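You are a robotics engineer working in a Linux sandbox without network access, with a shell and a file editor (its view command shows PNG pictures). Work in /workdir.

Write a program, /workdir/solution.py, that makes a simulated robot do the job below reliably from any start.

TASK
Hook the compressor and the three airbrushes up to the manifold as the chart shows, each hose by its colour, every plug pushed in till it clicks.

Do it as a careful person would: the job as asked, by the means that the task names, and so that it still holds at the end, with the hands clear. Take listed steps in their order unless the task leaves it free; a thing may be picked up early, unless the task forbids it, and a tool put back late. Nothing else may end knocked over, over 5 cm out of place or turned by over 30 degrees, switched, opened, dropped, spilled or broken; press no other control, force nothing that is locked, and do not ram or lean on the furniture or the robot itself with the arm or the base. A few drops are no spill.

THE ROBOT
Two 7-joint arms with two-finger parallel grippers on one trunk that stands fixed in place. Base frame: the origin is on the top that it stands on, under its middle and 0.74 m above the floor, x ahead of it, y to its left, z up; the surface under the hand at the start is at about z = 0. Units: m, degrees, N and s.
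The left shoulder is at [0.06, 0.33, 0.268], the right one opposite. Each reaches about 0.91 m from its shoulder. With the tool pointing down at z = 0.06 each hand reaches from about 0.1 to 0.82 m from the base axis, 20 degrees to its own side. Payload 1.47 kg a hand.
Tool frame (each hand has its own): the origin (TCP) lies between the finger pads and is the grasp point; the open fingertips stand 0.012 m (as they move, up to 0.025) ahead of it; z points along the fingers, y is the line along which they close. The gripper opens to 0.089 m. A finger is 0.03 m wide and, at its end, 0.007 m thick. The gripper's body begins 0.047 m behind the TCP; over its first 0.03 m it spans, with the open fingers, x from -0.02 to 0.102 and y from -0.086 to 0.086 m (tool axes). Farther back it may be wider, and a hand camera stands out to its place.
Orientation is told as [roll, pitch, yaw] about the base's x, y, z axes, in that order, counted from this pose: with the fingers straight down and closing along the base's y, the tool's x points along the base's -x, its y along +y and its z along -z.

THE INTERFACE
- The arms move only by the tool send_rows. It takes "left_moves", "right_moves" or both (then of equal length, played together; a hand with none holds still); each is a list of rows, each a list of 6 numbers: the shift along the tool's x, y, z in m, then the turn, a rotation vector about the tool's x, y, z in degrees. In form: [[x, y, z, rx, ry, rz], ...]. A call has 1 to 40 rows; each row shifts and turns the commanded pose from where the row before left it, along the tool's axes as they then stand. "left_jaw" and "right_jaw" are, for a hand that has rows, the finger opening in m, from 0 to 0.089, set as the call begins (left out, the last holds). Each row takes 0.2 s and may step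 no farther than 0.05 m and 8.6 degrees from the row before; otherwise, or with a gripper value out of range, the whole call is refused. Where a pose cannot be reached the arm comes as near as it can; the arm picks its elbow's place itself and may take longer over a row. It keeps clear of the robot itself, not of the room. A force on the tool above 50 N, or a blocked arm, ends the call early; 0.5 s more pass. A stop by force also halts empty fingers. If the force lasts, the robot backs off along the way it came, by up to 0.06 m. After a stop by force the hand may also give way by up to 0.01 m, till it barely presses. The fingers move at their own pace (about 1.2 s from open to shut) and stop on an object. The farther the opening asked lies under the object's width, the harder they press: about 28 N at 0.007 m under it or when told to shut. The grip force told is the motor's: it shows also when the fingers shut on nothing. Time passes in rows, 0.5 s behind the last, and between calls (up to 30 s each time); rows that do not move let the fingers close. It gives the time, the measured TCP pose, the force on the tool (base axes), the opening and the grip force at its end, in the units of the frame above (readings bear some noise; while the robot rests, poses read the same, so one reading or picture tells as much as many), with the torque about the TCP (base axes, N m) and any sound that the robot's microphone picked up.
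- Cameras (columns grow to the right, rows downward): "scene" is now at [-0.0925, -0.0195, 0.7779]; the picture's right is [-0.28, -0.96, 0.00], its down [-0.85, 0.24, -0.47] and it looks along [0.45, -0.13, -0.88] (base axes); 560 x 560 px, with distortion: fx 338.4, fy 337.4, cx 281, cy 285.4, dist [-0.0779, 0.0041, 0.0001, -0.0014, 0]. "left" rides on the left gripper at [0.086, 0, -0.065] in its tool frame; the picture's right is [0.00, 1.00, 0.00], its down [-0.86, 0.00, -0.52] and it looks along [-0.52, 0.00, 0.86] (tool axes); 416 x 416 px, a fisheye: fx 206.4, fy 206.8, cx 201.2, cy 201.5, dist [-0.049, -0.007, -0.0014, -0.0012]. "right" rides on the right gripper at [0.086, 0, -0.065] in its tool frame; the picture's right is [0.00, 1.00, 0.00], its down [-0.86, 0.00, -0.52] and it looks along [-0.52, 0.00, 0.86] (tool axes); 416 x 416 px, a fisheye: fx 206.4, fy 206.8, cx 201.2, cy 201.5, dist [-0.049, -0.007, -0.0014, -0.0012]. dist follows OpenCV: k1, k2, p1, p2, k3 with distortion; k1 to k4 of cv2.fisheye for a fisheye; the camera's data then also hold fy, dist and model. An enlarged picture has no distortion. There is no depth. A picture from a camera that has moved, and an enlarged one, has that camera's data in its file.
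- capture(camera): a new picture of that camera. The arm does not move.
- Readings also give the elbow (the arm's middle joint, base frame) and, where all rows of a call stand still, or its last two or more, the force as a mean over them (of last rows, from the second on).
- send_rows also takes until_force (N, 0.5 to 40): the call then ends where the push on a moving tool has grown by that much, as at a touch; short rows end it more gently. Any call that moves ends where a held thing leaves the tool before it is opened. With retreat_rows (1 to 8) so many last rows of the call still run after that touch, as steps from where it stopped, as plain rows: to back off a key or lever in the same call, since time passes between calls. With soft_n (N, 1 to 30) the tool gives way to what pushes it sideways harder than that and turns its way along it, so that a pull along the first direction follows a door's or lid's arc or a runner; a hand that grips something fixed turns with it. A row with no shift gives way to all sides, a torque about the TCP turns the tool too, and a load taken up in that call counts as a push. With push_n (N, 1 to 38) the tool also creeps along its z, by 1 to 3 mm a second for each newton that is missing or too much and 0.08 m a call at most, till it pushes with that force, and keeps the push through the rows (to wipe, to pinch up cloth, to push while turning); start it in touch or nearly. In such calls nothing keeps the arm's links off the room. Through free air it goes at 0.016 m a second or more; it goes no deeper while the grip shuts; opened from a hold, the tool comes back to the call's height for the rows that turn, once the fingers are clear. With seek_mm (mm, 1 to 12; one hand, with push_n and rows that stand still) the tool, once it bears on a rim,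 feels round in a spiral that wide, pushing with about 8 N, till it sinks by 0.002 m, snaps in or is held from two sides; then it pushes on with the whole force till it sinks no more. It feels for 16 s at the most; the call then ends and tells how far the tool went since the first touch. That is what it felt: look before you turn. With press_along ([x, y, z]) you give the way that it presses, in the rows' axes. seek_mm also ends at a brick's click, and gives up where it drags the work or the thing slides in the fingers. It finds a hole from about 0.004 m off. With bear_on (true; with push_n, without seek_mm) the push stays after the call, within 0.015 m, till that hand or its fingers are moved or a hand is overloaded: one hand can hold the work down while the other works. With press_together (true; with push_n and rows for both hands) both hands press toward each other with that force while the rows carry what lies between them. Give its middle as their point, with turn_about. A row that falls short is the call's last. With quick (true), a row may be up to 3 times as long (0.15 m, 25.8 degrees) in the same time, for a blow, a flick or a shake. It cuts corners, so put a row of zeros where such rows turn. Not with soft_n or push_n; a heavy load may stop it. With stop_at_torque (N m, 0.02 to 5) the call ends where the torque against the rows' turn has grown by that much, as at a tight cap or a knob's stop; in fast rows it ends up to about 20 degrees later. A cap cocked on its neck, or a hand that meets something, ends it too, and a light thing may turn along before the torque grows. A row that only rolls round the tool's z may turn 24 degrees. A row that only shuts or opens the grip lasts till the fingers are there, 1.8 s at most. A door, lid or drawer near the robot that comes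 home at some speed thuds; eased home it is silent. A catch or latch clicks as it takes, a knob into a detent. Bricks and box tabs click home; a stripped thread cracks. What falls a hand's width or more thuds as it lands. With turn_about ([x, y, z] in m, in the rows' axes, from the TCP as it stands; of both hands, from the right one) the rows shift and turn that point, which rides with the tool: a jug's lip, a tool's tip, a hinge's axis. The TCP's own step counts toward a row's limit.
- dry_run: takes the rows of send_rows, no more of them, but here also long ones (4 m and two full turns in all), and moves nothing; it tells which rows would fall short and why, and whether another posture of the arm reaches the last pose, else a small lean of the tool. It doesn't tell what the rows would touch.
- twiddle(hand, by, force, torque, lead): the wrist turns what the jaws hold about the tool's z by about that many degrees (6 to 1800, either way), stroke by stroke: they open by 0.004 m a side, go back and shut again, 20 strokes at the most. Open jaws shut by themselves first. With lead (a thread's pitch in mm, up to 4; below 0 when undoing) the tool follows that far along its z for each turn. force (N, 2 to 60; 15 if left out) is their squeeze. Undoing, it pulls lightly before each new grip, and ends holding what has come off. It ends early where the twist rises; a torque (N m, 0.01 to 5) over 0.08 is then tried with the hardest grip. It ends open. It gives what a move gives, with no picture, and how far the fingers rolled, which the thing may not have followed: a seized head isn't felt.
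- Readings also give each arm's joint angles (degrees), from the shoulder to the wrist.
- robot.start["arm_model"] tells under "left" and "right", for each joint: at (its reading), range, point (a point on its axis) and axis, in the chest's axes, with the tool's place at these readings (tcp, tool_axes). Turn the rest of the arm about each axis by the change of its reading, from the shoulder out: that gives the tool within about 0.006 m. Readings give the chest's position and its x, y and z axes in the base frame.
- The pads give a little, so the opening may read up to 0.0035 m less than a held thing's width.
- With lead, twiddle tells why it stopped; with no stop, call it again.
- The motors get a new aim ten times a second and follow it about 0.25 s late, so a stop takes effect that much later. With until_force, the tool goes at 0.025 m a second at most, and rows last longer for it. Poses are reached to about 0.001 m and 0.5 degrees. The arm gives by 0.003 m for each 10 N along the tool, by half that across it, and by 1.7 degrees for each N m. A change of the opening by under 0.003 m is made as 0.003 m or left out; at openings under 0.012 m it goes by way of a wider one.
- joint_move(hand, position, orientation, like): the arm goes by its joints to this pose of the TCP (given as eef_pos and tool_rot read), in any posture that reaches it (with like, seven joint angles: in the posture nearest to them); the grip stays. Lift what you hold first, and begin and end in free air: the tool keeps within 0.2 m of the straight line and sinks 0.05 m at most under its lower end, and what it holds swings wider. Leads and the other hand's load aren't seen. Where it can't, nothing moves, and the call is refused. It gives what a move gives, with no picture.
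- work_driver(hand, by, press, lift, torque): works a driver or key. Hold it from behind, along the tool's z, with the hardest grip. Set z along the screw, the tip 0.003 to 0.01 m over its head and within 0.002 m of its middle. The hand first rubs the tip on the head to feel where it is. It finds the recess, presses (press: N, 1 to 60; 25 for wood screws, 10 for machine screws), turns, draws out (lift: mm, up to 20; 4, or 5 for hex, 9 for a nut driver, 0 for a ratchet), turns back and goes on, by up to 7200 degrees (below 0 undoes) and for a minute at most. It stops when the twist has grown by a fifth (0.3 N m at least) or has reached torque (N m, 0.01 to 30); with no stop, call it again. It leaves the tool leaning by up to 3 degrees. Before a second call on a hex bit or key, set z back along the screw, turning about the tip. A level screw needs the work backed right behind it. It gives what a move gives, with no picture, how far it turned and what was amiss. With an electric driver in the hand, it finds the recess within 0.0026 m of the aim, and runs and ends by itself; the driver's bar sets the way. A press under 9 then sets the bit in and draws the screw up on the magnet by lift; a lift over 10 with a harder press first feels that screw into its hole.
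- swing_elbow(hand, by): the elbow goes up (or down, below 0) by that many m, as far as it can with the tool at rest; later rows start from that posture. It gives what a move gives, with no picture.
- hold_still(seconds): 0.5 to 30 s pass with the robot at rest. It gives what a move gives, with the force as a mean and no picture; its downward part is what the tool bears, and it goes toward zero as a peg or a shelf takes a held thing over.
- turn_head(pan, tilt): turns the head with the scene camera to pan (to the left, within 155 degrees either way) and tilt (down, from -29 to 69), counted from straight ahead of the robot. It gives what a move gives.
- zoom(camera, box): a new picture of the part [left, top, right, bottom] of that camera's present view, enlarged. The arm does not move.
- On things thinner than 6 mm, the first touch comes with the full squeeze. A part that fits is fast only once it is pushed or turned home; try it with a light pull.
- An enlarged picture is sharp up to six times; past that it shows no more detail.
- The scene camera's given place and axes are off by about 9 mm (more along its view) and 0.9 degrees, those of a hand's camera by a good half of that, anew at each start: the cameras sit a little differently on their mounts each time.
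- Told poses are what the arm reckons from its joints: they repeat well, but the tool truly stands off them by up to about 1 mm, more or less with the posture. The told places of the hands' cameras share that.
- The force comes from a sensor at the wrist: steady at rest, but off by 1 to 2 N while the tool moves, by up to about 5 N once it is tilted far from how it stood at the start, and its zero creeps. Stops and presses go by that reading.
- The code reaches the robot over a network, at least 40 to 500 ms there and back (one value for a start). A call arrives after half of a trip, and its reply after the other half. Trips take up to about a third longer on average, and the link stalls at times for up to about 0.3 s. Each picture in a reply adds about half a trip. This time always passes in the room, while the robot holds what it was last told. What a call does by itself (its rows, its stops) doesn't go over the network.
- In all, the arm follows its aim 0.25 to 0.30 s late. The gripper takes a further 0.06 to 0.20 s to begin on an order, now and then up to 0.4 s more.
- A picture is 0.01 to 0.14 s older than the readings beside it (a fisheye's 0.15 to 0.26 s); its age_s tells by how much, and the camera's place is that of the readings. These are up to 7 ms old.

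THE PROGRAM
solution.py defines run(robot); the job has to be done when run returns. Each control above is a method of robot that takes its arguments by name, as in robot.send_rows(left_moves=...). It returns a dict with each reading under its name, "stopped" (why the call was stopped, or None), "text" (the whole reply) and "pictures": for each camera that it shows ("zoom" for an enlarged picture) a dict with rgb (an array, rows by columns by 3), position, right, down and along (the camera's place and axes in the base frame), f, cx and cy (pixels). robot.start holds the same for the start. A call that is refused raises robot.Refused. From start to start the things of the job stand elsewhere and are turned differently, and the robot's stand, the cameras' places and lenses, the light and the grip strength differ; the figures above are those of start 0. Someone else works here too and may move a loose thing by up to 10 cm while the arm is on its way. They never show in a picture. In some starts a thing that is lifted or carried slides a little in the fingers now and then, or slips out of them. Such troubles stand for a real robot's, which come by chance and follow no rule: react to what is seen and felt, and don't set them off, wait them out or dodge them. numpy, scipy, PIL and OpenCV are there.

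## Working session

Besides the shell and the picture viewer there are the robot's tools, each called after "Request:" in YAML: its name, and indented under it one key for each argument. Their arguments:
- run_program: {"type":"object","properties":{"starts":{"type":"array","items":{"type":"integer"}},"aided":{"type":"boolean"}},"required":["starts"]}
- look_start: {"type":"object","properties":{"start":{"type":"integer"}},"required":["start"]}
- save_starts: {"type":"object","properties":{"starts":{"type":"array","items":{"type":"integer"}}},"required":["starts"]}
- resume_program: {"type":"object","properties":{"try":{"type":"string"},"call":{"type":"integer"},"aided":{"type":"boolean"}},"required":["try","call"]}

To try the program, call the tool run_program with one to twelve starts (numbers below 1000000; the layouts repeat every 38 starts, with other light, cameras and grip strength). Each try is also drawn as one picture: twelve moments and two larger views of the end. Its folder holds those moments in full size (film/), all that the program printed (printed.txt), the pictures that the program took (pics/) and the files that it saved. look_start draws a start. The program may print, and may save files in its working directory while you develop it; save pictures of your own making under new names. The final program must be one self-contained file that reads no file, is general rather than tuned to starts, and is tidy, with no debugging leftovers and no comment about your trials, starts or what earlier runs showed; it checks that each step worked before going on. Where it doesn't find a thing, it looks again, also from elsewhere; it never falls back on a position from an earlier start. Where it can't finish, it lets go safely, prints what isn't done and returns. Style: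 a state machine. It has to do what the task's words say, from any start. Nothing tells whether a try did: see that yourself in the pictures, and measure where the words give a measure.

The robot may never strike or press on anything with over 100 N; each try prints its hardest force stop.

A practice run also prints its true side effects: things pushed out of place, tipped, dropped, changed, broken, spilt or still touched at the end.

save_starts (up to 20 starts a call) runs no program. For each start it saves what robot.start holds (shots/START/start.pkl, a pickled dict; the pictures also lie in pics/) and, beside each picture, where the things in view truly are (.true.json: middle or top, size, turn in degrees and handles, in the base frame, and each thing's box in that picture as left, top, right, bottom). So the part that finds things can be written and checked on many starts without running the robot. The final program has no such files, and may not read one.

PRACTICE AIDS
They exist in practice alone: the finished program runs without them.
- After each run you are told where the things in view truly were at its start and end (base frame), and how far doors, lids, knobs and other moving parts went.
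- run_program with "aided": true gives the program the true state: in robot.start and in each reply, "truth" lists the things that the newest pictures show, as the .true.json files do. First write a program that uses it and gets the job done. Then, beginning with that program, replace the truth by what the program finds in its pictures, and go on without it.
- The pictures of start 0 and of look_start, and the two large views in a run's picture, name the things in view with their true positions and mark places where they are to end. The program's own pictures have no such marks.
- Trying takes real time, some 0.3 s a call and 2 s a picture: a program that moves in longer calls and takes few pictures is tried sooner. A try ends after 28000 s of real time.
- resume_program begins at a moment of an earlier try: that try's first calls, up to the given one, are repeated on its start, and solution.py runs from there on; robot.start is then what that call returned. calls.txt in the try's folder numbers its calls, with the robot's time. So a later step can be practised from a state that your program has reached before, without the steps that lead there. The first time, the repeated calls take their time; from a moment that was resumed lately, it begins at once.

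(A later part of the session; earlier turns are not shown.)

```bash
cd /workdir && cat src/a_geometry.py src/e_robot.py
```

```text
"""Hooks a compressor and three airbrushes up to a manifold, as the chart on the bench shows."""
import collections
import contextlib
import copy
import functools
import itertools
import math

import cv2
import numpy as np
from scipy import ndimage
from scipy.optimize import least_squares
from scipy.spatial.transform import Rotation

HANDS = ("left", "right")
UP = np.array([0.0, 0.0, 1.0])
TOOL_DOWN = np.diag([-1.0, 1.0, -1.0])
ELBOW_RANGE = (20.0, 174.0)


# ---------------------------------------------------------------- geometry

def unit(v):
    v = np.asarray(v, float)
    return v / np.linalg.norm(v, axis=-1, keepdims=True)


def heading(yaw):
    angle = np.radians(yaw)
    return np.stack([np.cos(angle), np.sin(angle), 0 * angle], -1)


def yaw_of(v):
    return math.degrees(math.atan2(v[1], v[0]))


def wrap(angle, middle=0.0):
    return (angle - middle + 180.0) % 360.0 - 180.0 + middle


def level_axes(yaw):
    """Rows: the heading, the way to its left, and up."""
    return np.array([heading(yaw), heading(yaw + 90), UP])


def turn(vector):
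    """Matrix of a rotation vector given in radians."""
    return cv2.Rodrigues(np.asarray(vector, float))[0]


def tool_axes(roll=0.0, pitch=0.0, yaw=0.0):
    return Rotation.from_euler("xyz", [roll, pitch, yaw], degrees=True).as_matrix() @ TOOL_DOWN


def tool_angles(axes):
    return Rotation.from_matrix(axes @ TOOL_DOWN).as_euler("xyz", degrees=True)


class Pose(collections.namedtuple("Pose", "place yaw lean", defaults=[np.zeros(3)])):
    """A tool pose: the fingers point down at a yaw that counts whole turns, then lean by a rotation vector."""

    @property
    def axes(self):
        return turn(np.radians(self.lean)) @ tool_axes(yaw=self.yaw)

    def shifted(self, shift):
        return self._replace(place=self.place + shift)

    def at_height(self, z):
        return self.shifted((z - self.place[2]) * UP)

    def drawn_back(self, by):
        return self.shifted(-by * self.axes[:, 2])

    def drawn_up(self, z):
        """Drawn back along the fingers till it is at least so high."""
        return self.drawn_back(max(z - self.place[2], 0) / -self.axes[2, 2])

    def drawn_aside(self, by):
        """Drawn back on the level, the way that the hand leans."""
        return self.shifted(-by * unit(self.axes[:, 2] * [1, 1, 0]))

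    def toward(self, other, share):
        return Pose(*(mine + share * (theirs - mine) for mine, theirs in zip(self, other)))


class View:
    """A picture with the camera that took it."""

    def __init__(self, picture):
        self.rgb = picture.get("rgb")
        self.place = np.array(picture["position"], float)
        u, _, vt = np.linalg.svd(np.array([picture["right"], picture["down"], picture["along"]], float).T)
        self.axes = u @ vt
        self.focal = np.array([picture["f"], picture.get("fy", picture["f"])], float)
        self.centre = np.array([picture["cx"], picture["cy"]], float)
        self.model = picture.get("model")
        self.dist = np.array(picture.get("dist", ()), float)

    def paint(self):
        return paint_of(self.rgb)

    def moved(self, rotation, shift):
        """The same picture, with the camera carried by x -> rotation x + shift."""
        other = copy.copy(self)
        other.place = rotation @ self.place + shift
        other.axes = rotation @ self.axes
        return other

    def project(self, points):
        c = (np.asarray(points, float) - self.place) @ self.axes
        if self.model == "fisheye":
            r = np.hypot(c[..., 0], c[..., 1]) + 1e-12
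            t = np.arctan2(r, c[..., 2])
            gain = t * np.polyval(np.r_[self.dist[::-1], 1.0], t * t) / r
            return c[..., :2] * gain[..., None] * self.focal + self.centre
        x, y = (c[..., i] / np.maximum(c[..., 2], 1e-4) for i in (0, 1))
        if self.dist.size:
            k1, k2, p1, p2, k3 = self.dist
            r2 = np.minimum(x * x + y * y, 3.0)
            gain = 1 + r2 * (k1 + r2 * (k2 + r2 * k3))
            x, y = (x * gain + 2 * p1 * x * y + p2 * (r2 + 2 * x * x),
                    y * gain + p1 * (r2 + 2 * y * y) + 2 * p2 * x * y)
        return np.stack([x, y], -1) * self.focal + self.centre

    def rays(self, pixels):
        pixels = np.asarray(pixels, float)
        flat = ((pixels - self.centre) / self.focal).reshape(-1, 1, 2)
        if self.model == "fisheye":
            flat = cv2.fisheye.undistortPoints(flat, np.eye(3), self.dist)
        elif self.dist.size:
            flat = cv2.undistortPoints(flat, np.eye(3), self.dist)
        rays = unit(np.c_[flat.reshape(-1, 2), np.ones(len(flat))]) @ self.axes.T
        return rays.reshape(pixels.shape[:-1] + (3,))

    def at_height(self, pixels, z):
        rays = self.rays(pixels)
        return self.place + rays * ((z - self.place[2]) / rays[..., 2])[..., None]

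    def shows(self, points, layers):
        """The paint at these points; nought where the picture doesn't reach."""
        return sample(self.paint[..., layers], self.project(points))

    def covers(self, points):
        pixels = self.project(points)
        return np.all((pixels > 1) & (pixels < len(self.rgb) - 2), -1)

    def scale(self, points):
        """Pixels to the metre at these points."""
        depth = (np.asarray(points) - self.place) @ self.axes[:, 2]
        return self.focal[0] / np.where(depth > 1e-3, depth, np.inf)


class Chain:
    """Kinematics of one arm."""

    def __init__(self, model, chest):
        self.zero = np.radians(model["at"])
        self.limits = np.array(model["range"], float)
        self.limits[3] = np.clip(ELBOW_RANGE, *self.limits[3])
        self.points = np.array(model["point"]) + chest
        self.axes = unit(model["axis"])
        self.tcp = np.array(model["tcp"]) + chest
        self.tool = np.array(model["tool_axes"]).T
        self.side = np.sign(self.points[0, 1])
        self.shoulder = self.points[1]
        self.foot = np.array([np.r_[self.shoulder[:2], z, 0.06] for z in np.arange(0.0, self.shoulder[2], 0.04)])

    def frames(self, joints):
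        """Point and axis of each joint, and the tool's place and axes."""
        rotation, shift = np.eye(3), np.zeros(3)
        points, axes = np.empty((7, 3)), np.empty((7, 3))
        for i, angle in enumerate(np.radians(joints) - self.zero):
            points[i] = rotation @ self.points[i] + shift
            axes[i] = rotation @ self.axes[i]
            rotation = rotation @ turn(self.axes[i] * angle)
            shift = points[i] - rotation @ self.points[i]
        return points, axes, rotation @ self.tcp + shift, rotation @ self.tool

    def solve(self, place, axes, seed, held):
        """Joint angles near the seed that reach the pose while one joint is held, or None."""
        joints = np.array(seed, float)
        free = [i for i in range(7) if i != held]
        for _ in range(25):
            points, spins, tcp, tool = self.frames(joints)
            error = np.r_[place - tcp, 0.2 * cv2.Rodrigues(axes @ tool.T)[0].ravel()]
            if np.linalg.norm(error) < 5e-4:
                return joints
            jacobian = np.c_[np.cross(spins, tcp - points), 0.2 * spins].T[:, free]
            step = np.degrees(jacobian.T @ np.linalg.solve(jacobian @ jacobian.T + 1e-4 * np.eye(6), error))
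            joints[free] += step * min(1.0, 25.0 / max(np.abs(step).max(), 1e-9))
        return None

    def postures(self, place, yaw, axes):
        """Postures that reach a pose, from the one with the elbow on top outward, each with its swing.

        The last joint counts the whole turn that the yaw tells, so it may lie beyond its range.
        """
        bearing = yaw_of(place - 0.25 * axes[:, 2] - self.shoulder)
        seed = [-self.side * bearing, 10.0, 0.0, 125.0, 0.0, 45.0, -180.0 + self.side * (yaw - bearing)]
        first = self.solve(place, axes, seed, 2)
        if first is None:
            return []
        found = [(0.0, first)]
        for way in (-1, 1):
            joints = first
            for swing in range(10, 70, 10):
                joints = self.solve(place, axes, joints + np.eye(7)[6] * 10 * way, 6)
                if joints is None:
                    break
                found.append((swing, joints))
        return found

    def reaches(self, pose):
        return any(self.slack(joints) > 0 for _, joints in self.postures(pose.place, pose.yaw, pose.axes))

    def slack(self, joints):
        """Degrees left to the nearest joint limit."""
        return float(np.minimum(joints - self.limits[:, 0], self.limits[:, 1] - joints).min())

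    def balls(self, joints):
        """Spheres (x, y, z, radius) that hold the arm from its shoulder to its flange."""
        points, axes, tcp, tool = self.frames(joints)
        shoulder, elbow, wrist, flange = points[1], points[3], points[4], points[6]
        balls = []
        for share, bulge in ((0.0, 0.075), (0.3, 0.07), (0.6, 0.02), (0.85, 0.0)):
            middle = shoulder + share * (points[2] - shoulder)
            balls += [np.r_[middle + sign * bulge * axes[1], 0.055] for sign in (-1, 1)]
        for share, bulge in ((0.0, 0.085), (0.2, 0.08), (0.4, 0.04), (0.6, 0.0), (0.8, 0.02), (1.0, 0.03)):
            middle = elbow + share * (wrist - elbow)
            spin = axes[3] if share < 0.5 else axes[5]
            balls += [np.r_[middle + sign * bulge * spin, 0.055] for sign in (-1, 1)]
        balls += [np.r_[flange - back * tool[:, 2], 0.05] for back in (0.0, 0.05, 0.1)]
        return np.array(balls)


def tip_reach(opening):
    """How far the fingertips stand ahead of the TCP."""
    return math.sqrt(0.055 ** 2 - (opening / 2 - 0.009) ** 2) - 0.030


def gripper_balls(place, axes, opening):
    """Spheres (x, y, z, radius) that hold the gripper and its camera."""
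    half, tip = opening / 2, tip_reach(opening)
    finger = [(x, half + 0.0035, tip - back, 0.0035) for x in (-0.0115, 0.0, 0.0115) for back in (0.0035, 0.015)]
    finger += [(x, half + out, tip - back, radius) for x in (-0.009, 0.009)
               for out, back, radius in ((0.007, 0.027, 0.007), (0.007, 0.038, 0.007),
                                         (0.016, 0.05, 0.009), (0.026, 0.061, 0.009))]
    finger += [(0.0, 0.036, -0.062, 0.02), (0.0, 0.02, -0.1, 0.036)]
    body = [(0.0, 0.0, -0.067, 0.022), (0.0, 0.0, -0.14, 0.042),
            (0.086, 0.0, -0.068, 0.022), (0.073, 0.0, -0.1, 0.018), (0.055, 0.0, -0.135, 0.018)]
    balls = np.array(finger + [(x, -y, z, r) for x, y, z, r in finger] + body)
    return np.c_[balls[:, :3] @ axes.T + place, balls[:, 3]]


class Box:
    """An upright box, given by its spans in a frame that is turned about the vertical."""

    def __init__(self, origin, yaw, along, across, height):
        self.origin = np.array([origin[0], origin[1], 0.0])
        self.axes = level_axes(yaw).T
        self.low, self.high = np.array([along, across, height], float).T

    def distances(self, points):
        """How far the points lie outside; below nought for those within."""
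        local = (points - self.origin) @ self.axes
        out = np.maximum(self.low - local, local - self.high)
        return np.linalg.norm(np.maximum(out, 0), axis=-1) + np.minimum(out.max(-1), 0)


def distances_to(boxes, points):
    return np.min([box.distances(points) for box in boxes], 0)


def least_gap(boxes, balls):
    return float((distances_to(boxes, balls[:, :3]) - balls[:, 3]).min())


def gap_between(balls, others):
    apart = np.linalg.norm(balls[:, None, :3] - others[None, :, :3], axis=2)
    return float((apart - balls[:, None, 3] - others[None, :, 3]).min())


# ---------------------------------------------------------------- the robot

ARM_STIFFNESS = 1550.0
LOOK_RISE, CARRY_HEIGHT, FREE_HEIGHT = 0.09, 0.15, 0.19
TOUCH_FORCE, SNAG_FORCE, FINE_STEP = 8.0, 10.0, 0.002
TRUNK = Box((0, 0), 0, (-0.1, 0.06), (-0.04, 0.04), (0, 0.9))
PARKS = {"left": Pose(np.array([0.29, 0.35, 0.31]), 80.0), "right": Pose(np.array([0.33, -0.52, 0.29]), -90.0)}


class Setback(Exception):
    """A step didn't work out."""


class Refusal(Setback):
    """The robot didn't take an order."""


class Rig:
    """The robot with its newest readings, what it has heard and the boxes that it keeps clear of."""

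    def __init__(self, robot):
        self.robot = robot
        self.readings = dict(robot.start)
        self.heard = []
        self.boxes = [TRUNK, Box((0, 0), 0, (-1, 2), (0.53, 2), (0, 2))]
        self.scene = View(robot.start["pictures"]["scene"])
        self.correction = (np.eye(3), np.zeros(3))
        self.arms = {hand: Arm(self, hand) for hand in HANDS}

    def call(self, control, **arguments):
        try:
            reply = getattr(self.robot, control)(**arguments)
        except self.robot.Refused as refusal:
            raise Refusal(f"{control} was refused: {refusal}") from None
        self.readings.update(reply)
        sounds = " ".join(line for line in reply["text"].splitlines() if line.startswith("heard"))
        self.heard += [sound for sound in ("snap", "pop") if sound in sounds]
        return reply

    @contextlib.contextmanager
    def among(self, boxes):
        """Keeps clear of other boxes for a while."""
        usual, self.boxes = self.boxes, boxes
        try:
            yield
        finally:
            self.boxes = usual

    def zoom(self, camera, view, point, reach):
        """An enlarged picture of what lies within reach of a point."""
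        size = len(view.rgb)
        half = int(np.clip(reach * view.scale(point), size / 12, size / 2))
        column, row = np.clip(view.project(point), half, size - half).astype(int).tolist()
        box = [column - half, row - half, column + half, row + half]
        return View(self.call("zoom", camera=camera, box=box)["pictures"]["zoom"])

    def face(self, pan, tilt):
        """Turns the head; the scene camera's correction turns with it."""
        self.call("turn_head", pan=pan, tilt=tilt)
        before, self.scene = self.scene, View(self.call("capture", camera="scene")["pictures"]["scene"])
        carry = self.scene.axes @ before.axes.T
        rotation, shift = self.correction
        offset = carry @ (rotation @ before.place + shift - before.place)
        rotation = carry @ rotation @ carry.T
        self.correction = rotation, self.scene.place + offset - rotation @ self.scene.place

    def look(self, point, reach):
        return self.zoom("scene", self.scene.moved(*self.correction), np.array(point), reach).moved(*self.correction)

    def overview(self):
        return View(self.call("capture", camera="scene")["pictures"]["scene"]).moved(*self.correction)


class Arm:
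    """One arm with its gripper and camera."""

    def __init__(self, rig, hand):
        self.rig, self.hand = rig, hand
        self.chain = Chain(rig.readings["arm_model"][hand], np.array(rig.readings["chest position"]))
        self.camera = View(rig.readings["pictures"][hand])
        self.camera.place, self.camera.axes = CAMERA_PLACE, CAMERA_AXES
        self.shut = False
        self.aim = self.rest = None
        self.correction = (np.eye(3), np.zeros(3))

    def reading(self, name):
        return np.array(self.rig.readings[f"{self.hand}_{name}"], float)

    @property
    def other(self):
        return next(arm for arm in self.rig.arms.values() if arm is not self)

    @property
    def joints(self):
        return self.reading("joint angles")

    @property
    def opening(self):
        return float(self.reading("width"))

    @property
    def load(self):
        return self.reading("force") - self.rest

    @property
    def holds(self):
        return self.shut and self.opening > 0.002

    @property
    def pose(self):
        place, axes = self.reading("eef_pos"), tool_axes(*self.reading("tool_rot"))
        lean = np.cross(-UP, axes[:, 2])
        lean *= math.acos(np.clip(-axes[2, 2], -1, 1)) / max(np.linalg.norm(lean), 1e-9)
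        about = self.chain.side * (self.joints[6] + 180 - self.joints[0] - self.joints[2])
        return Pose(place, wrap(yaw_of(turn(-lean) @ -axes[:, 0]), about), np.degrees(lean))

    def natural_yaw(self, yaw):
        """The same heading, counted so that this arm's last joint can get there."""
        return wrap(yaw, self.chain.side * 135)

    # Planning

    def balls(self):
        pose = self.pose
        return np.r_[self.chain.foot, self.chain.balls(self.joints), gripper_balls(pose.place, pose.axes, self.opening)]

    def room(self, balls, others):
        return min(least_gap(self.rig.boxes, balls), gap_between(balls, others))

    def posture(self, pose, near=None, opening=None):
        """The easiest joint angles that reach a pose and the room that they leave, or None."""
        others, hand = self.other.balls(), gripper_balls(pose.place, pose.axes, opening or self.opening)
        hand_room = self.room(hand, np.r_[others, self.chain.foot])
        choices = []
        for swing, joints in self.chain.postures(pose.place, pose.yaw, pose.axes) if hand_room > 0 else []:
            slack, room = self.chain.slack(joints), self.room(self.chain.balls(joints), others)
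            if slack > 4 and room > 0:
                cost = swing + 4 * max(0, 20 - slack) + 1500 * max(0, 0.05 - room)
                cost += 0 if near is None else 0.5 * np.abs(joints - near)[:6].max()
                choices.append((cost, joints, min(room, hand_room)))
        return min(choices, key=lambda choice: choice[0])[1:] if choices else None

    def reaches(self, grasp):
        """Whether the hand can come down to a pose along its fingers."""
        return all(self.posture(grasp.drawn_back(by)) for by in (0.0, LOOK_RISE))

    def plan(self, poses, start=None):
        """Short hops along the straight lines through these poses, each with its posture; or None."""
        start, joints, hops = (start, self.posture(start)[0], []) if start else (self.pose, self.joints, [])
        for goal in poses:
            count = max(np.linalg.norm(goal.place - start.place) / 0.17, abs(goal.yaw - start.yaw) / 50,
                        np.linalg.norm(goal.lean - start.lean) / 25)
            for share in np.linspace(0, 1, math.ceil(count) + 1)[1:] if count > 0.02 else []:
                pose = start.toward(goal, share)
                found = self.posture(pose, joints)
                if found is None or not self.passes(joints, found[0]):
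                    return None
                joints = found[0]
                hops.append((pose, joints))
            start = goal
        return hops

    def passes(self, start, end):
        """Whether the arm keeps clear between two postures, or at least gets no closer than it was."""
        others, rooms = self.other.balls(), []
        for joints in np.linspace(start, end, 6)[:-1]:
            hand = gripper_balls(*self.chain.frames(joints)[2:], self.opening)
            rooms.append(self.room(np.r_[self.chain.balls(joints), hand], others))
        return min(rooms) >= min(rooms[0] - 0.002, 0)

    # Moving

    def travel(self, goal):
        """Goes to a pose by way of the air above the hoses: straight if it can, else over the bench's open middle."""
        height = CARRY_HEIGHT if self.holds else FREE_HEIGHT
        start, end = self.pose.drawn_up(height), goal.drawn_up(height)
        top = max(start.place[2], end.place[2])
        detours = [[], [start.at_height(top), end.at_height(top)]]
        for rise, ahead in itertools.product((0.0, 0.08), (0.3, 0.25, 0.36)):
            bends = [pose._replace(place=np.array([ahead, pose.place[1], top + rise])) for pose in (start, end)]
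            detours += [[bends[0].toward(bends[1], 0.5)], bends]
        leaving, arriving = (self.highest_over(pose, height) for pose in (self.pose, goal))
        self.follow([leaving, *detour, arriving, goal] for detour in detours)

    def highest_over(self, pose, height):
        """The pose drawn back along the fingers to this height, or as near to it as the arm gets."""
        overs = (pose.drawn_up(z) for z in np.arange(height, pose.place[2], -0.02))
        return next((over for over in overs if self.posture(over) and self.posture(over.drawn_back(0.01))), pose)

    def follow(self, routes):
        """Takes the first route that is open. Low over the bench, or with a load, the hand feels its way."""
        for hops in map(self.plan, routes):
            if hops is not None:
                with contextlib.suppress(Refusal):
                    for pose, joints in hops:
                        wary = self.holds or min(self.pose.place[2], pose.place[2]) < FREE_HEIGHT - 0.005
                        if wary:
                            self.creep(pose)
                            DEBUG_DRIFT(self, pose, joints)
                        if not wary or pose.place[2] > CARRY_HEIGHT - 0.01 and np.abs(self.joints - joints).max() > 15:
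                            self.act("joint_move", hand=self.hand, position=pose.place.tolist(),
                                     orientation=tool_angles(pose.axes).tolist(), like=joints.tolist())
                    return
        raise Setback(f"the {self.hand} arm finds no way")

    def act(self, control, **arguments):
        reply = self.rig.call(control, **arguments)
        if reply["stopped"]:
            raise Setback(f"the {self.hand} arm was stopped: {reply['stopped']}")
        return reply

    def rows_to(self, goal, step):
        start = self.pose
        twist = Rotation.from_matrix(start.axes.T @ goal.axes).as_rotvec()
        count = math.ceil(np.clip(max(math.dist(goal.place, start.place) / step, np.linalg.norm(twist) / 0.1), 1, 40))
        return [np.r_[(start.axes @ turn(twist * i / count)).T @ (goal.place - start.place), np.degrees(twist)] / count
                for i in range(count)]

    def moves(self, rows):
        return {f"{self.hand}_moves": np.array(rows, float).tolist()}

    def tuck(self):
        """Raises the elbow if it has sunk toward a wall, as it may while the hand goes along rows."""
        pose, gap = self.pose, least_gap(self.rig.boxes, self.chain.balls(self.joints))
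        for _, upright in self.chain.postures(pose.place, pose.yaw, pose.axes)[:1] if gap < 0.04 else []:
            if least_gap(self.rig.boxes, self.chain.balls(upright)) > gap + 0.015:
                self.act("swing_elbow", hand=self.hand, by=0.1)

    def feel(self, goal, force=TOUCH_FORCE, step=0.005):
        """Goes slowly toward a pose; tells whether it got there without a touch."""
        self.tuck()
        stopped = self.rig.call("send_rows", until_force=force, **self.moves(self.rows_to(goal, step)))["stopped"]
        self.aim = self.pose
        return not stopped

    def creep(self, goal):
        """Goes slowly to a pose; at a touch or a tug it backs off a little."""
        start = self.pose
        if not self.feel(goal, SNAG_FORCE):
            self.feel(self.pose.toward(start, 0.015 / max(math.dist(self.pose.place, start.place), 0.015)))
            raise Setback(f"the {self.hand} hand was held up on its way, or lost its load")
        if math.dist(self.pose.place, goal.place) > 0.008:
            raise Setback(f"the {self.hand} arm falls short")

    def settle(self):
        """Notes where the free hand rests and what its force sensor reads there."""
        self.act("send_rows", **self.moves([np.zeros(6)] * 2))
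        self.aim, self.rest = self.pose, self.reading("force")

    def nudge(self, shift):
        """Shifts the aim of a hand that has settled, whatever holds the tool back."""
        count = math.ceil(np.linalg.norm(shift) / 0.004) or 1
        rows = [np.r_[self.aim.axes.T @ shift / count, 0, 0, 0]] * count + [np.zeros(6)]
        if "out of reach" not in self.act("send_rows", **self.moves(rows))["text"]:
            self.aim = self.aim.shifted(shift)

    def relax(self):
        """Takes the load off by drawing the aim back to the tool, which isn't straight back: the arm sags under a push."""
        for share in (0.7, 1.0):
            load, back = np.linalg.norm(self.load), self.pose.place - self.aim.place
            if load > 4:
                self.nudge(share * back / max(np.linalg.norm(back) * ARM_STIFFNESS / (1.2 * load), 1))

    def jaw(self, opening):
        self.shut = opening == 0
        self.act("send_rows", **self.moves([np.zeros(6)]), **{f"{self.hand}_jaw": opening})

    def let_go(self):
        if self.holds:
            self.jaw(max(self.opening + 0.006, 0.017))

    def withdraw(self):
        """Lets go and draws the hand up. If a hose has caught on it, it gives way to the pull and tries again."""
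        self.let_go()
        self.feel(self.pose.drawn_back(0.06), SNAG_FORCE)
        for _ in range(5):
            heights = [z for z in (0.28, 0.24) if self.posture(self.pose.at_height(z))] + [FREE_HEIGHT]
            if self.feel(self.pose.at_height(heights[0]), SNAG_FORCE):
                self.jaw(FINGER_OPENING)
                return
            self.feel(self.pose.shifted(0.03 * unit(self.reading("force") - [3, 0, 0])), 2 * SNAG_FORCE)
        raise Setback(f"the {self.hand} hand is caught")

    def park(self):
        if np.linalg.norm(self.pose.place - PARKS[self.hand].place) > 0.01:
            self.travel(PARKS[self.hand])

    # Looking

    def look(self, point, reach):
        """An enlarged picture around a point. The view also holds the tool's place and axes at that time."""
        pose = self.pose
        view = self.rig.zoom(self.hand, self.camera.moved(*self.correction).moved(pose.axes, pose.place), point, reach)
        turned = Rotation.from_matrix(view.axes @ CAMERA_AXES.T).as_matrix()
        place = view.place - turned @ CAMERA_PLACE
        view = view.moved(turned.T, -turned.T @ place).moved(*self.correction).moved(turned, place)
        view.tool = place, turned
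        return view

    def viewpoint(self, point, distance, yaw, pitch):
        """The pose from which the camera sees a point just past the fingertips."""
        pose = Pose(np.zeros(3), yaw, pitch * heading(yaw + 90))
        return pose.shifted(point - pose.axes @ (CAMERA_PLACE + distance * unit([-0.45, 0, 0.89])))

    def calibrate(self):
        """Finds how the camera truly sits from where it sees the fingers; tells whether they were seen well."""
        self.correction = (np.eye(3), np.zeros(3))
        pose = self.pose
        view = self.look(pose.place + 0.008 * pose.axes[:, 2], 0.032)
        place, axes = view.tool
        *self.correction, share = fit_fingers(view.moved(axes.T, -axes.T @ place), self.opening)
        return share > 0.7
```

```bash
cd /workdir && cat src/b_colour.py src/c_fixtures.py src/d_plugs.py; cat dev/debug.py; ls runs | tail -20; nproc
```

```text
# ---------------------------------------------------------------- colours

BLACK, PINK, BLUE, TEAL, BRASS, LIGHT, WARM, DARK = range(8)
NAMES = ("black", "pink", "blue", "teal")
HUES = {PINK: (343, 18, 28), BLUE: (227, 12, 19), TEAL: (192, 16, 22), BRASS: (38, 18, 30)}


def ramp(value, start, end):
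    return np.clip((value - start) / (end - start), 0.0, 1.0)


def paint_of(rgb):
    """For each pixel how much it is of each hose colour and of brass, how light, warm and dark it is."""
    sample = rgb[::4, ::4].reshape(-1, 3).astype(np.float32) + 1
    top = sample.max(1)
    pale = (sample.min(1) > 0.55 * top) & (top > 60)
    white = np.median(sample[pale & (top >= np.median(top[pale]))], 0) if pale.any() else np.full(3, 160.0)
    even = (cv2.GaussianBlur(rgb.astype(np.float32), (0, 0), 0.6) / white).astype(np.float32)
    hue, depth, light = cv2.split(cv2.cvtColor(even, cv2.COLOR_RGB2HSV))
    vivid = ramp(depth, 0.3, 0.55) * ramp(depth * light, 0.05, 0.11)
    paint = np.empty(rgb.shape[:2] + (8,), np.float32)
    paint[..., BLACK] = ramp(light, 0.38, 0.24) * (1 - vivid)
    for layer, (middle, inner, outer) in HUES.items():
        paint[..., layer] = vivid * ramp(np.abs(wrap(hue - middle)), outer, inner)
    paint[..., LIGHT] = light
    paint[..., WARM] = (even[..., 0] - even[..., 2]) / (light + 0.1)
    paint[..., DARK] = 1 - np.sqrt(light)
    return paint


def sample(image, pixels):
    """Values of an image between its pixels; nought beyond its border."""
    flat = np.asarray(pixels, np.float32).reshape(-1, 2)
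    grid = np.resize(flat, (-(-len(flat) // 1024), 1024, 2))
    layers = image.reshape(image.shape[:2] + (-1,))
    values = [cv2.remap(np.ascontiguousarray(layers[..., i]), grid, None, cv2.INTER_LINEAR).ravel()[:len(flat)]
              for i in range(layers.shape[2])]
    return np.stack(values, -1).reshape(np.shape(pixels)[:-1] + image.shape[2:])


def grid(*spans):
    """All combinations of the spans' values, one to a row."""
    return np.stack(np.meshgrid(*spans, indexing="ij"), -1).reshape(-1, len(spans))


def span(reach, step):
    return np.arange(-reach, reach + step / 2, step)


def fit_outline(view, outline, guess, spread, shifts, blur):
    """Fits a thing's edges to a picture; gives its parameters and the share of the edges that were seen.

    outline(parameters) gives points on the edges, the way out of the thing at each, and the picture's layer
    that fades there. The first three parameters shift the thing; the best of the given shifts starts the fit,
    which then looks for the edges within blur metres.
    """
    def in_picture(parameters):
        points, out, layers = outline(parameters)
        pixels = view.project(points)
        return points, pixels, unit(view.project(points + 1e-4 * out) - pixels), layers

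    def along_normals(pixels, offsets):
        spots = pixels[..., None, :] + offsets[:, None] * normals[:, None]
        values = np.zeros(spots.shape[:-1], np.float32)
        for layer in set(layers):
            values[..., layers == layer, :] = sample(view.paint[..., layer], spots[..., layers == layer, :, :])
        return values

    def misfit(parameters):
        away = ((view.project(outline(parameters)[0]) - edges) * normals).sum(1) * seen / (scale * reach / 3)
        return np.r_[away / (1 + away ** 2) ** 0.35, (parameters - guess) / spread]

    guess = np.array(guess, float)
    fitted = guess.copy()
    points, _, normals, layers = in_picture(fitted)
    scale = view.scale(points.mean(0))
    inside_out = along_normals(view.project(points + shifts[:, None]), scale * blur * np.array([-0.6, 0.6]))
    fitted[:3] += shifts[(inside_out @ [1.0, -1.0]).sum(1).argmax()]
    for reach in (blur, blur / 2, blur / 3):
        _, pixels, normals, layers = in_picture(fitted)
        offsets = span(scale * reach + 1.5, 0.25)
        fade = -ndimage.gaussian_filter1d(along_normals(pixels, offsets), 4, axis=1, order=1)
        seen = (fade.max(1) > 0.018) & (fade.argmax(1) % (len(offsets) - 1) > 0)
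        edges = pixels + offsets[fade.argmax(1), None] * normals
        result = least_squares(misfit, fitted, x_scale=spread, max_nfev=15)
        fitted = result.x
    return fitted, float(np.mean(seen & (np.abs(result.fun[:len(seen)]) < 1.2)))


def polygon_edges(corners, pairs, normal, count):
    """Points along these edges, each with the way to its right as seen against the normal."""
    starts, ends = corners[pairs[:, 0]], corners[pairs[:, 1]]
    points = starts[:, None] + np.linspace(0.2, 0.8, count)[:, None] * (ends - starts)[:, None]
    return points.reshape(-1, 3), np.repeat(unit(np.cross(ends - starts, normal)), count, 0)


# ---------------------------------------------------------------- sockets, compressor and chart

PORT_HEIGHT, PORT_PITCH = 0.055, 0.06
BRUSH_HEIGHT, BRUSH_PITCH = 0.093, 0.085
LABEL_PLACE, LABEL_HALF = np.array([0.0224, 0.0, 0.0246]), np.array([0.0, 0.0428, 0.0111])
CHART_DEPTH, CHART_FOOT, CHART_LEAN, CHART_MARGIN = 0.13, 0.096, 0.386, 0.165
HOLE_LIKENESS = 0.33


def socket_likeness(view, mouths, yaw):
    """How much each place looks like a dark hole in a brass face."""
    angles = np.arange(12) * math.pi / 6
    circle = np.outer(np.cos(angles), heading(yaw + 90)) + np.outer(np.sin(angles), UP)
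    spots = np.r_[0.0015 * circle[::3], 0.0033 * circle, 0.0057 * circle]
    seen = view.shows(mouths[:, None] + spots, [LIGHT, WARM])
    (hole_light, hole_warm), (face_light, face_warm) = seen[:, :16].mean(1).T, seen[:, 16:].mean(1).T
    dullest = np.sort(seen[:, 16:, 1], 1)[:, :4].mean(1)
    return np.minimum(face_warm - hole_warm + 1 - hole_light / (face_light + 0.05), 4 * dullest) / 2


def find_hole(view, guess, yaw, radius):
    """The socket mouth at the guess's height that lies within the radius, and how like one it looks."""
    best = np.array(guess, float)
    for reach, step in ((radius, 0.001), (0.0015, 0.0002)):
        mouths = best + grid(span(reach, step), span(reach, step), [0.0])
        likeness = socket_likeness(view, mouths, yaw)
        best = mouths[likeness.argmax()]
    return np.average(mouths, 0, np.maximum(likeness - 0.97 * likeness.max(), 1e-9)), float(likeness.max())


def find_holes(view, height, yaw):
    """All socket mouths in a picture, each with its likeness, supposing that they lie at this height."""
    size = round(0.016 * float(view.scale(view.at_height(np.full(2, len(view.rgb) / 2), height))))
    step = max(size // 24, 1)
    rows, columns = np.nonzero(cv2.blur(view.paint[..., BRASS], (size, size))[::step, ::step] > 0.12)
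    if not len(rows):
        return []
    mouths = view.at_height(np.c_[columns, rows] * float(step), height)
    likeness = socket_likeness(view, mouths, yaw)
    found = []
    while likeness.max() > 0.8 * HOLE_LIKENESS and len(found) < 12:
        mouth = mouths[likeness.argmax()]
        found.append(find_hole(view, mouth, yaw, 0.001))
        likeness[np.linalg.norm(mouths - mouth, axis=1) < 0.02] = 0
    return [hole for hole in found if hole[1] > HOLE_LIKENESS]


def find_row(views, count, height, pitch):
    """The mouths of so many sockets that stand in a row, from left to right, or None."""
    holes = [hole for view in views for hole in find_holes(view, height, 0.0)]
    mouths = np.array([mouth for mouth, _ in holes])
    best, row = 0.0, None
    for left, right in itertools.permutations(mouths, 2):
        line = left - right
        if abs(np.linalg.norm(line) / (pitch * (count - 1)) - 1) < 0.06 and abs(yaw_of(line) - 90) < 30:
            apart = np.linalg.norm(np.linspace(left, right, count)[:, None] - mouths, axis=2)
            likeness = sum(holes[i][1] for i in apart.argmin(1))
            if apart.min(1).max() < 0.005 and likeness > best:
                best, row = likeness, mouths[apart.argmin(1)]
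    return row


def camera_correction(camera, seen, true):
    """The turn and shift that make a camera which saw points at some places see them at their true ones."""
    rays = unit(seen - camera)

    def misfit(p):
        return np.r_[(unit(true - camera - p[:3]) - rays @ turn(p[3:]).T).ravel() / 0.0012, p[:3] / 0.007, p[3:] / 0.01]

    p = least_squares(misfit, np.zeros(6)).x
    return turn(p[3:]), camera + p[:3] - turn(p[3:]) @ camera


def label_contrast(view, middles, yaw):
    """How clearly the compressor's white label stands on teal at these places, facing this way."""
    corners = np.array([(0, -1, -1), (0, -1, 1), (0, 1, 1), (0, 1, -1)]) * LABEL_HALF @ level_axes(yaw)
    points, out = polygon_edges(corners, np.array([(0, 1), (1, 2), (2, 3), (3, 0)]), -heading(yaw), 12)
    outside, inside = (view.shows(middles[:, None] + points + 0.0012 * way, [TEAL, LIGHT]) for way in (out, -out))
    edges = ((outside - inside) @ [0.5, -0.5]).reshape(-1, 4, 12).mean(2)
    return np.minimum(edges.mean(1), 2 * edges.min(1) + 0.1)


def find_compressor(view):
    """The mouth of the compressor's socket and the heading that leads into it, going by its label; or None."""
    body = cv2.morphologyEx(np.uint8(view.paint[..., TEAL] > 0.3), cv2.MORPH_OPEN, np.ones((3, 3)))
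    pale = (view.paint[..., LIGHT] > 0.45) & (view.paint[..., :LIGHT].max(2) < 0.2)
    within = pale & cv2.morphologyEx(body, cv2.MORPH_CLOSE, np.ones((55, 55)))
    _, _, stats, patches = cv2.connectedComponentsWithStats(cv2.morphologyEx(within, cv2.MORPH_CLOSE, np.ones((7, 7))))
    largest = 1 + np.argsort(-stats[1:, cv2.CC_STAT_AREA])[:3]
    if not len(largest):
        return None
    middles, yaw = view.at_height(patches[largest], PORT_HEIGHT + LABEL_PLACE[2]), 0.0
    for reach, step, swing in ((0.009, 0.0015, span(75, 3)), (0.003, 0.0003, span(3, 0.5))):
        middles = (middles[:, None] + grid(span(reach, step), span(reach, step), [0.0])).reshape(-1, 3)
        contrast = np.array([label_contrast(view, middles, yaw + by) for by in swing])
        weights = np.maximum(contrast - 0.98 * contrast.max(), 1e-12)
        middles, yaw = np.average(middles, 0, weights.sum(0))[None], yaw + np.average(swing, 0, weights.sum(1))
    return (middles[0] - LABEL_PLACE @ level_axes(yaw), float(yaw)) if contrast.max() > 0.25 else None


def teal_bodies(view):
    """Where thick teal things stand on the bench, the largest first."""
    thick = cv2.morphologyEx(np.uint8(view.paint[..., TEAL] > 0.4), cv2.MORPH_OPEN, np.ones((7, 7)))
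    _, _, stats, middles = cv2.connectedComponentsWithStats(thick)
    return [view.at_height(middles[i], 0.06) for i in 1 + np.argsort(-stats[1:, cv2.CC_STAT_AREA])]


def brush_colours(view, mouths, yaw):
    """The colour of the handle above each airbrush socket, or None."""
    handle = grid([0.043], span(0.002, 0.002), np.linspace(0.05, 0.085, 8)) @ level_axes(yaw)
    seen = view.shows(mouths[:, None] + handle, [PINK, BLUE, TEAL]).mean(1)
    colours = [(PINK, BLUE, TEAL)[i] for i in seen.argmax(1)]
    return colours if seen.max(1).min() > 0.5 and len(set(colours)) == 3 else None


def read_chart(view, middle, yaw):
    """The colours of the lines that leave ports 1 to 3 on the chart, and a point on its left edge; or None.

    The chart leans back behind the given point. Each line is a U whose left leg hangs from its port.
    """
    height, across = grid(np.arange(0.3, 0.11, -0.001), -span(0.4, 0.001)).T
    board = np.c_[CHART_DEPTH + CHART_LEAN * (height - CHART_FOOT), across, height - middle[2]]
    board = (middle + board @ level_axes(yaw)).reshape(-1, len(span(0.4, 0.001)), 3)
    legs = []
    for colour in (PINK, BLUE, TEAL):
        inked = cv2.morphologyEx(np.uint8(view.shows(board, colour) > 0.3), cv2.MORPH_CLOSE, np.ones((13, 13)))
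        blots = cv2.dilate(cv2.morphologyEx(inked, cv2.MORPH_OPEN, np.ones((13, 13))), np.ones((15, 15)))
        stats = cv2.connectedComponentsWithStats(inked & ~blots)[2][1:]
        lines = stats[(stats[:, cv2.CC_STAT_WIDTH] > 40) & (stats[:, cv2.CC_STAT_HEIGHT] > 20)]
        if not len(lines):
            return None
        legs.append((lines[lines[:, cv2.CC_STAT_WIDTH].argmax(), cv2.CC_STAT_LEFT], colour))
    columns, colours = zip(*sorted(legs))
    steps = np.diff(columns)
    if steps.min() < 25 or steps.max() > 55:
        return None
    return list(colours), board[-1, columns[0]] + CHART_MARGIN * heading(yaw + 90)


# ---------------------------------------------------------------- fingers, plugs and hoses

CAMERA_PLACE = np.array([0.0863, 0.0, -0.0646])
CAMERA_AXES = unit([[0.0, 1.0, 0.0], [-0.856, 0.0, -0.517], [-0.517, 0.0, 0.856]]).T
FINGER = np.array([[16.6, 2.0, 21.8], [17.3, 6.1, 20.9], [12.6, 7.6, 9.4], [6.0, 14.1, 15.9], [8.9, 13.1, -14.0],
                   [-11.2, 1.7, -13.1], [-13.6, -0.2, -11.8], [-15.2, 0.0, 24.9], [13.4, 0.0, 24.9]]) / 1000
FINGER_EDGES = np.array([(0, 1), (1, 2), (2, 3), (3, 4), (5, 6), (6, 7), (7, 8)])
FINGER_OPENING = 0.03

TIP, HEX_FRONT, SLEEVE_FRONT, SLEEVE_BACK, TAIL = 0.0238, 0.011, 0.0027, -0.018, -0.025
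NIPPLE_RADIUS, SLEEVE_RADIUS, TAIL_RADIUS = 0.00345, 0.0079, 0.0044
TRUE_TIP, PLUG_HEIGHT, PLUG_BULGE = 0.025, 0.0075, 0.006
PLUG_LIKENESS, LOOSE_FIT_SINK, ASKEW = 0.4, 0.0016, 4.5
HOSE_HEIGHT, HOSE_STEP = 0.004, 0.008


def fit_fingers(view, opening):
    """The turn and shift that bring a hand camera, given in the tool's frame, to its true place; and the fit."""
    def outline(p):
        points, out = polygon_edges(FINGER + [0, (opening + p[6]) / 2, 0], FINGER_EDGES, view.axes[:, 2], 4)
        points, out = np.r_[points, points * [1, -1, 1]], np.r_[out, out * [1, -1, 1]]
        return (points - view.place) @ turn(p[3:6]).T + view.place + p[:3], out, np.full(len(out), DARK)

    shifts = grid(span(0.014, 0.001), span(0.014, 0.001), span(0.014, 0.002)) @ view.axes.T
    p, share = fit_outline(view, outline, np.zeros(7), [0.005] * 3 + [0.004] * 3 + [0.0003], shifts, 0.0015)
    back = turn(-p[3:6])
    return back, view.place - back @ (view.place + p[:3]), share


def plug_axis(yaw, pitch):
    return np.array([math.cos(yaw) * math.cos(pitch), math.sin(yaw) * math.cos(pitch), math.sin(pitch)])


def plug_outline(view, colour, pose):
    """Edges of a held plug at (x, y, z, yaw, pitch), without the sleeve's flanks, which the fingers hide."""
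    axis = plug_axis(*pose[3:5])
    sight = unit(pose[:3] - view.place)
    side = unit(np.cross(axis, sight))
    face = np.cross(axis, side)
    from_behind = np.sign(axis @ sight)
    slope = (SLEEVE_RADIUS - TAIL_RADIUS) / (SLEEVE_BACK - TAIL)
    sink = np.clip(slope * (axis @ sight) / (face @ sight), -0.9, 0.9)
    edges = []
    for out in (side, -side):
        ring = math.sqrt(1 - sink ** 2) * out + sink * face
        edges += [(s * axis + NIPPLE_RADIUS * out, out, BRASS) for s in (0.019, 0.0205, 0.022, 0.0235)]
        edges += [(s * axis + (TAIL_RADIUS + slope * (s - TAIL)) * ring, unit(ring - slope * axis), colour)
                  for s in np.linspace(TAIL + 0.001, SLEEVE_BACK - 0.002, 4)]
    for angle in span(0.45, 0.15):
        ring = math.cos(angle) * face + math.sin(angle) * side
        edges += [(TIP * axis + from_behind * NIPPLE_RADIUS * ring, axis, BRASS),
                  (SLEEVE_FRONT * axis + SLEEVE_RADIUS * ring, -axis, BRASS)]
    points, out, layers = zip(*edges)
    return pose[:3] + np.array(points), np.array(out), np.array(layers)


def fit_held_plug(view, colour, middle, yaw):
    """The tip and the axis of a plug that is held at about this place, or None.

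    One picture tells little about its height, so that is changed only where a loose fit clearly asks for it.
    """
    outline = functools.partial(plug_outline, view, colour)
    shifts = grid(span(0.012, 0.001), span(0.002, 0.001), [0.0]) @ level_axes(yaw)
    guess = np.r_[middle, math.radians(yaw), 0]
    loose, loose_share = fit_outline(view, outline, guess, [0.01, 0.01, 0.01, 0.1, 0.1], shifts, 0.0012)
    change = loose - guess + [0, 0, LOOSE_FIT_SINK, 0, 0]
    guess += change * (np.abs(change) > [0, 0, 0.0025, 0, math.radians(ASKEW)])
    fitted, share = fit_outline(view, outline, guess, [0.005, 0.005, 0.0002, 0.05, 0.03], shifts / 3, 0.0012)
    axis = plug_axis(*fitted[3:])
    DEBUG_FIT(middle, yaw, loose, loose_share, fitted, share)
    return (fitted[:3] + TRUE_TIP * axis, axis) if max(share, loose_share) > 0.35 else None


Plug = collections.namedtuple("Plug", "colour place yaw likeness view")
PLUG_PARTS = ([(0.014, 0), (0.018, 0), (0.0215, 0)],
              [(0.007, -0.004), (0.007, 0), (0.007, 0.004)],
              [(along, side) for along in (-0.001, -0.008, -0.015) for side in (-0.005, 0, 0.005)] + [(-0.024, 0)] * 2,
              [(0.0295, 0), (0.0295, 0), (0.02, -0.0072), (0.02, 0.0072), (-0.003, 0), (-0.003, 0)],
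              [(along, side) for along in (-0.012, -0.028) for side in (-0.014, 0.014)])


def plug_likeness(view, places, yaws):
    """For each place, heading and colour how much that looks like a plug lying there."""
    spots = np.array([np.array(sum(PLUG_PARTS, [])) @ level_axes(yaw)[:2] for yaw in yaws])
    seen = view.shows(places[:, None, None] + spots, [BLACK, PINK, BLUE, TEAL, BRASS])
    ends = np.cumsum([len(part) for part in PLUG_PARTS[:-1]])
    nipple, collar, sleeve, beside_brass, beside_sleeve = (part.mean(2) for part in np.split(seen, ends, 2))
    brass = (nipple + collar + 2 * np.minimum(nipple, collar)) / 4 * (1 - beside_brass)
    return brass[..., [BRASS]] * (sleeve * (1 - beside_sleeve))[..., :BRASS]


def in_sight(view, points, boxes):
    """Which of these points on the bench no box hides from the camera."""
    sight = view.place - points
    lines = points[:, None] + np.arange(0.0, 0.2, 0.005)[:, None] * (sight / sight[:, 2:])[:, None]
    return (distances_to(boxes, lines).min(1) > 0) & view.covers(points)


def find_plugs(view, boxes):
    """The plugs that lie on the bench outside of the boxes and their shadows."""
    rows, columns = np.nonzero(cv2.blur(view.paint[..., BRASS], (3, 3)) > 0.5)
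    if not len(rows):
        return []
    brass = view.at_height(np.c_[columns, rows].astype(float), PLUG_HEIGHT)
    brass = np.unique(np.round(brass[view.scale(brass) > 500] / 0.0025), axis=0) * 0.0025
    brass = brass[in_sight(view, brass, boxes)]
    if not len(brass):
        return []
    yaws = np.arange(-180, 180, 10)
    middles = brass[:, None] - 0.007 * heading(yaws)
    likeness = np.concatenate([plug_likeness(view, middles[:, i], [yaw]) for i, yaw in enumerate(yaws)], 1)
    plugs = []
    while likeness.max() > 0.8 * PLUG_LIKENESS and len(plugs) < 12:
        i, j, colour = np.unravel_index(likeness.argmax(), likeness.shape)
        places, near = middles[i, j] + grid(span(0.003, 0.0005), span(0.003, 0.0005), [0.0]), yaws[j] + span(9, 1.5)
        finer = plug_likeness(view, places, near)[..., colour]
        weights = np.maximum(finer - 0.9 * finer.max(), 0)
        place, yaw = np.average(places, 0, weights.sum(1)), np.average(near, 0, weights.sum(0))
        sight = place - view.place
        parallax = PLUG_BULGE * (sight @ heading(yaw)) / -sight[2] * heading(yaw)
        plugs.append(Plug(int(colour), place - parallax, float(yaw), float(finer.max()), view))
        likeness[np.linalg.norm(brass - place - 0.012 * heading(yaw), axis=1) < 0.0135] = 0
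        likeness[np.linalg.norm(middles - place, axis=2) < 0.012] = 0
    return [plug for plug in plugs if plug.likeness > PLUG_LIKENESS]


class TopView(View):
    """What several pictures show on the bench, as seen from straight above."""

    PIXEL, CORNER = 0.002, np.array([-0.1, -0.9])

    def __init__(self, views, hung):
        """The hoses that hang from the given sockets are drawn wherever they may be, since their height isn't seen."""
        rows, columns = np.mgrid[:800, :400]
        points = np.dstack([np.dstack([columns, rows]) * self.PIXEL + self.CORNER, np.full(rows.shape, HOSE_HEIGHT)])
        self.paint = np.max([view.shows(points, slice(LIGHT)) for view in views], 0)
        eye, ghosts = views[0].place, np.zeros_like(self.paint)
        for socket in hung:
            near = np.linalg.norm(points - socket.mouth, axis=2) < 0.28
            for z in np.arange(0.015, socket.mouth[2], 0.01):
                seen = self.shows(eye + (points[near] - eye) * eye[2] / (eye[2] - z), socket.colour)
                ghosts[near, socket.colour] = np.maximum(ghosts[near, socket.colour], seen)
        self.paint = np.maximum(self.paint, ghosts)

    def project(self, points):
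        return (np.asarray(points)[..., :2] - self.CORNER) / self.PIXEL

    def free_room(self, without):
        """A function that tells how far points lie from the nearest hose but the one of the given colour."""
        taken = ndimage.uniform_filter(np.delete(self.paint[..., :BRASS], without, 2).max(2), 3) > 0.4
        distances = np.float32(ndimage.distance_transform_edt(~taken) * self.PIXEL)
        return lambda points: sample(distances, self.project(points))


def hose_likeness(view, colour, points, yaws):
    """How much a line of this colour and of a hose's width runs through each point at its heading."""
    middle, left, right = (view.shows(points + by * heading(yaws + 90), colour) for by in (0, 0.0075, -0.0075))
    return middle * (1 - 0.85 * np.maximum(left, right))


def trace_hose(view, colour, start, yaw):
    """Follows a hose from a point on; gives points along it, a step apart, and its heading at each."""
    bends = span(16, 4)
    paths, scores = np.array([[np.r_[start[:2], HOSE_HEIGHT, yaw]]]), np.zeros(1)
    best, top = paths[0], 0.0
    for _ in range(round(0.75 / HOSE_STEP)):
        yaws = paths[:, -1, 3:] + bends
        ways = HOSE_STEP * heading(yaws)
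        seen = sum(hose_likeness(view, colour, paths[:, -1:, :3] + share * ways, yaws) for share in (0.5, 1.0)) / 2
        totals = (scores[:, None] + seen - 0.25 - 0.001 * bends ** 2).ravel()
        ends = np.dstack([paths[:, -1:, :3] + ways, yaws]).reshape(-1, 4)
        order = np.argsort(-totals)
        kept = order[np.sort(np.unique(np.round(ends[order] / [0.002, 0.002, 1, 8]), axis=0, return_index=True)[1])[:80]]
        paths, scores = np.concatenate([paths[kept // len(bends)], ends[kept, None]], 1), totals[kept]
        if scores[0] > top:
            best, top = paths[0], scores[0]
        elif scores[0] < top - 2.0:
            break
    return best[:, :3], best[:, 3]


def find_hose(view, colour, near, yaw, reach):
    """The point and heading of the hose that passes within reach of a point, and how like one it looks."""
    across, yaws = grid(span(reach, 0.0005), yaw + span(40, 2)).T
    points = near * [1, 1, 0] + HOSE_HEIGHT * UP + across[:, None] * heading(yaw + 90)
    ways = heading(yaws)
    likeness = np.mean([hose_likeness(view, colour, points + by * ways, yaws) for by in span(0.018, 0.003)], 0)
    close = (np.abs(across - across[likeness.argmax()]) < 0.004) * np.maximum(likeness - 0.9 * likeness.max(), 1e-9)
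    return np.average(points, 0, close), float(np.average(yaws, 0, close)), float(likeness.max())

DEBUG_LATCH = 0

_print = print
def print(*a):
    line = ' '.join(map(str, a))
    open('log.txt', 'a').write(line + '\n')
    if line.startswith(('Not done', 'All plugs')): _print(line)

_call = Rig.call
def _logged(self, control, **a):
    r = _call(self, control, **a)
    if r.get('truth') is not None: self.truth = r['truth']
    if (r.get('stopped') and ('as much as was asked' not in r['stopped'] or a.get('until_force') == SNAG_FORCE)) or ('heard' in r['text'] and 'heard: snap' not in r['text']):
        print('   [%s %.0f] %s %s' % (control, r['clock'], (r.get('stopped') or '')[:110], [l for l in r['text'].splitlines() if 'heard' in l]))
    return r
Rig.call = _logged

_r = lambda v: ' '.join('%.1f' % x for x in v)
_D = {}
def DEBUG_FIT(middle, yaw, loose, loose_share, fitted, share):
    A = level_axes(yaw); g = np.r_[middle, math.radians(yaw), 0]
    _D['guess'] = g
    _D['fit'] = 'fit %s | %s s%.2f loose %s | %s s%.2f' % (_r(A @ (fitted - g)[:3] * 1000), _r(np.degrees(fitted - g)[3:]), share, _r(A @ (loose - g)[:3] * 1000), _r(np.degrees(loose - g)[3:]), loose_share)

def DEBUG_AIM(job, view, mouth, likeness):
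    A = level_axes(job.socket.yaw); guess = _D['guess']
    T = [t for t in getattr(job.rig, 'truth', []) if t['name'] == NAMES[job.socket.colour] + ' hose plug']
    tt = ''
    if T:
        t = min(T, key=lambda t: np.linalg.norm(t['centre'] - guess[:3]))
        tt = 'TRUE %s t%.0f' % (_r(A @ (t['centre'] - guess[:3]) * 1000), t['tilt'] - 90)
    print('    %s hole %s l%.2f lean %s %s %s' % (_D['fit'], _r((A @ (mouth - job.socket.mouth) * 1000)[:2]), likeness, (A @ job.lean).round(), job.arm.hand, tt))
    import pickle
    DEBUG_AIM.n = getattr(DEBUG_AIM, 'n', 0) + 1
    v = copy.copy(view); v.__dict__.pop('paint', None)
    pickle.dump(dict(view=v.__dict__, guess=guess, truth=T, socket=dict(job.socket.__dict__), hand=job.arm.hand), open('aim%02d.pkl' % DEBUG_AIM.n, 'wb'))

def DEBUG_MOVE(planner, move, length, plug, yaw):
    _D[id(move.lay)] = (length, plug, yaw); _D['n'] = len(planner.points)

def DEBUG_FETCH(job, p):
    m = job.move
    at = '%s %.0f' % (p.place[:2].round(3), p.yaw) if p else 'unseen'
    if not m: print('  no move for', job.socket.name, at); return
    g = m.grasp; length, plug, yaw = _D[id(m.lay)]
    print('  fetch %s %s: %s %s l%.2f lean%s at %s %.0f to %s %.0f h%.2f -> %s %.0f c%.2f t%.0f' % (job.socket.name, at, g.arm.hand, 'plug' if g.part is PLUG else 'hose', length, g.lean, g.place[:2].round(3), g.yaw, m.lay.place[:2].round(3), m.lay.yaw, m.start.place[2], plug[:2].round(3), yaw, m.cost, job.rig.readings['clock']))

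def DEBUG_DRIFT(arm, pose, joints):
    d = arm.joints - joints; e = np.linalg.norm(arm.pose.place - pose.place)
    if np.abs(d).max() > 10 or e > 0.004: print('    drift', arm.hand, d.round(), 'err %.3f' % e, pose.place.round(2), 't%.0f' % arm.rig.readings['clock'])

_creep = Arm.creep
def _creep_logged(self, goal):
    try: _creep(self, goal)
    except Setback:
        print('   [creep %.0f] at %s for %s force %s width %.4f' % (self.rig.readings['clock'], self.pose.place.round(3), goal.place.round(3), self.reading('force'), self.opening)); raise
Arm.creep = _creep_logged
021_start13
021_start3
021_start9
022_start9
023_start9
024_start9
025_start9
026_start2
026_start4
026_start6
026_start9
027_start4
028_start4
029_start6
030_start10
030_start15
030_start16
030_start17
030_start18
030_start8
2
```

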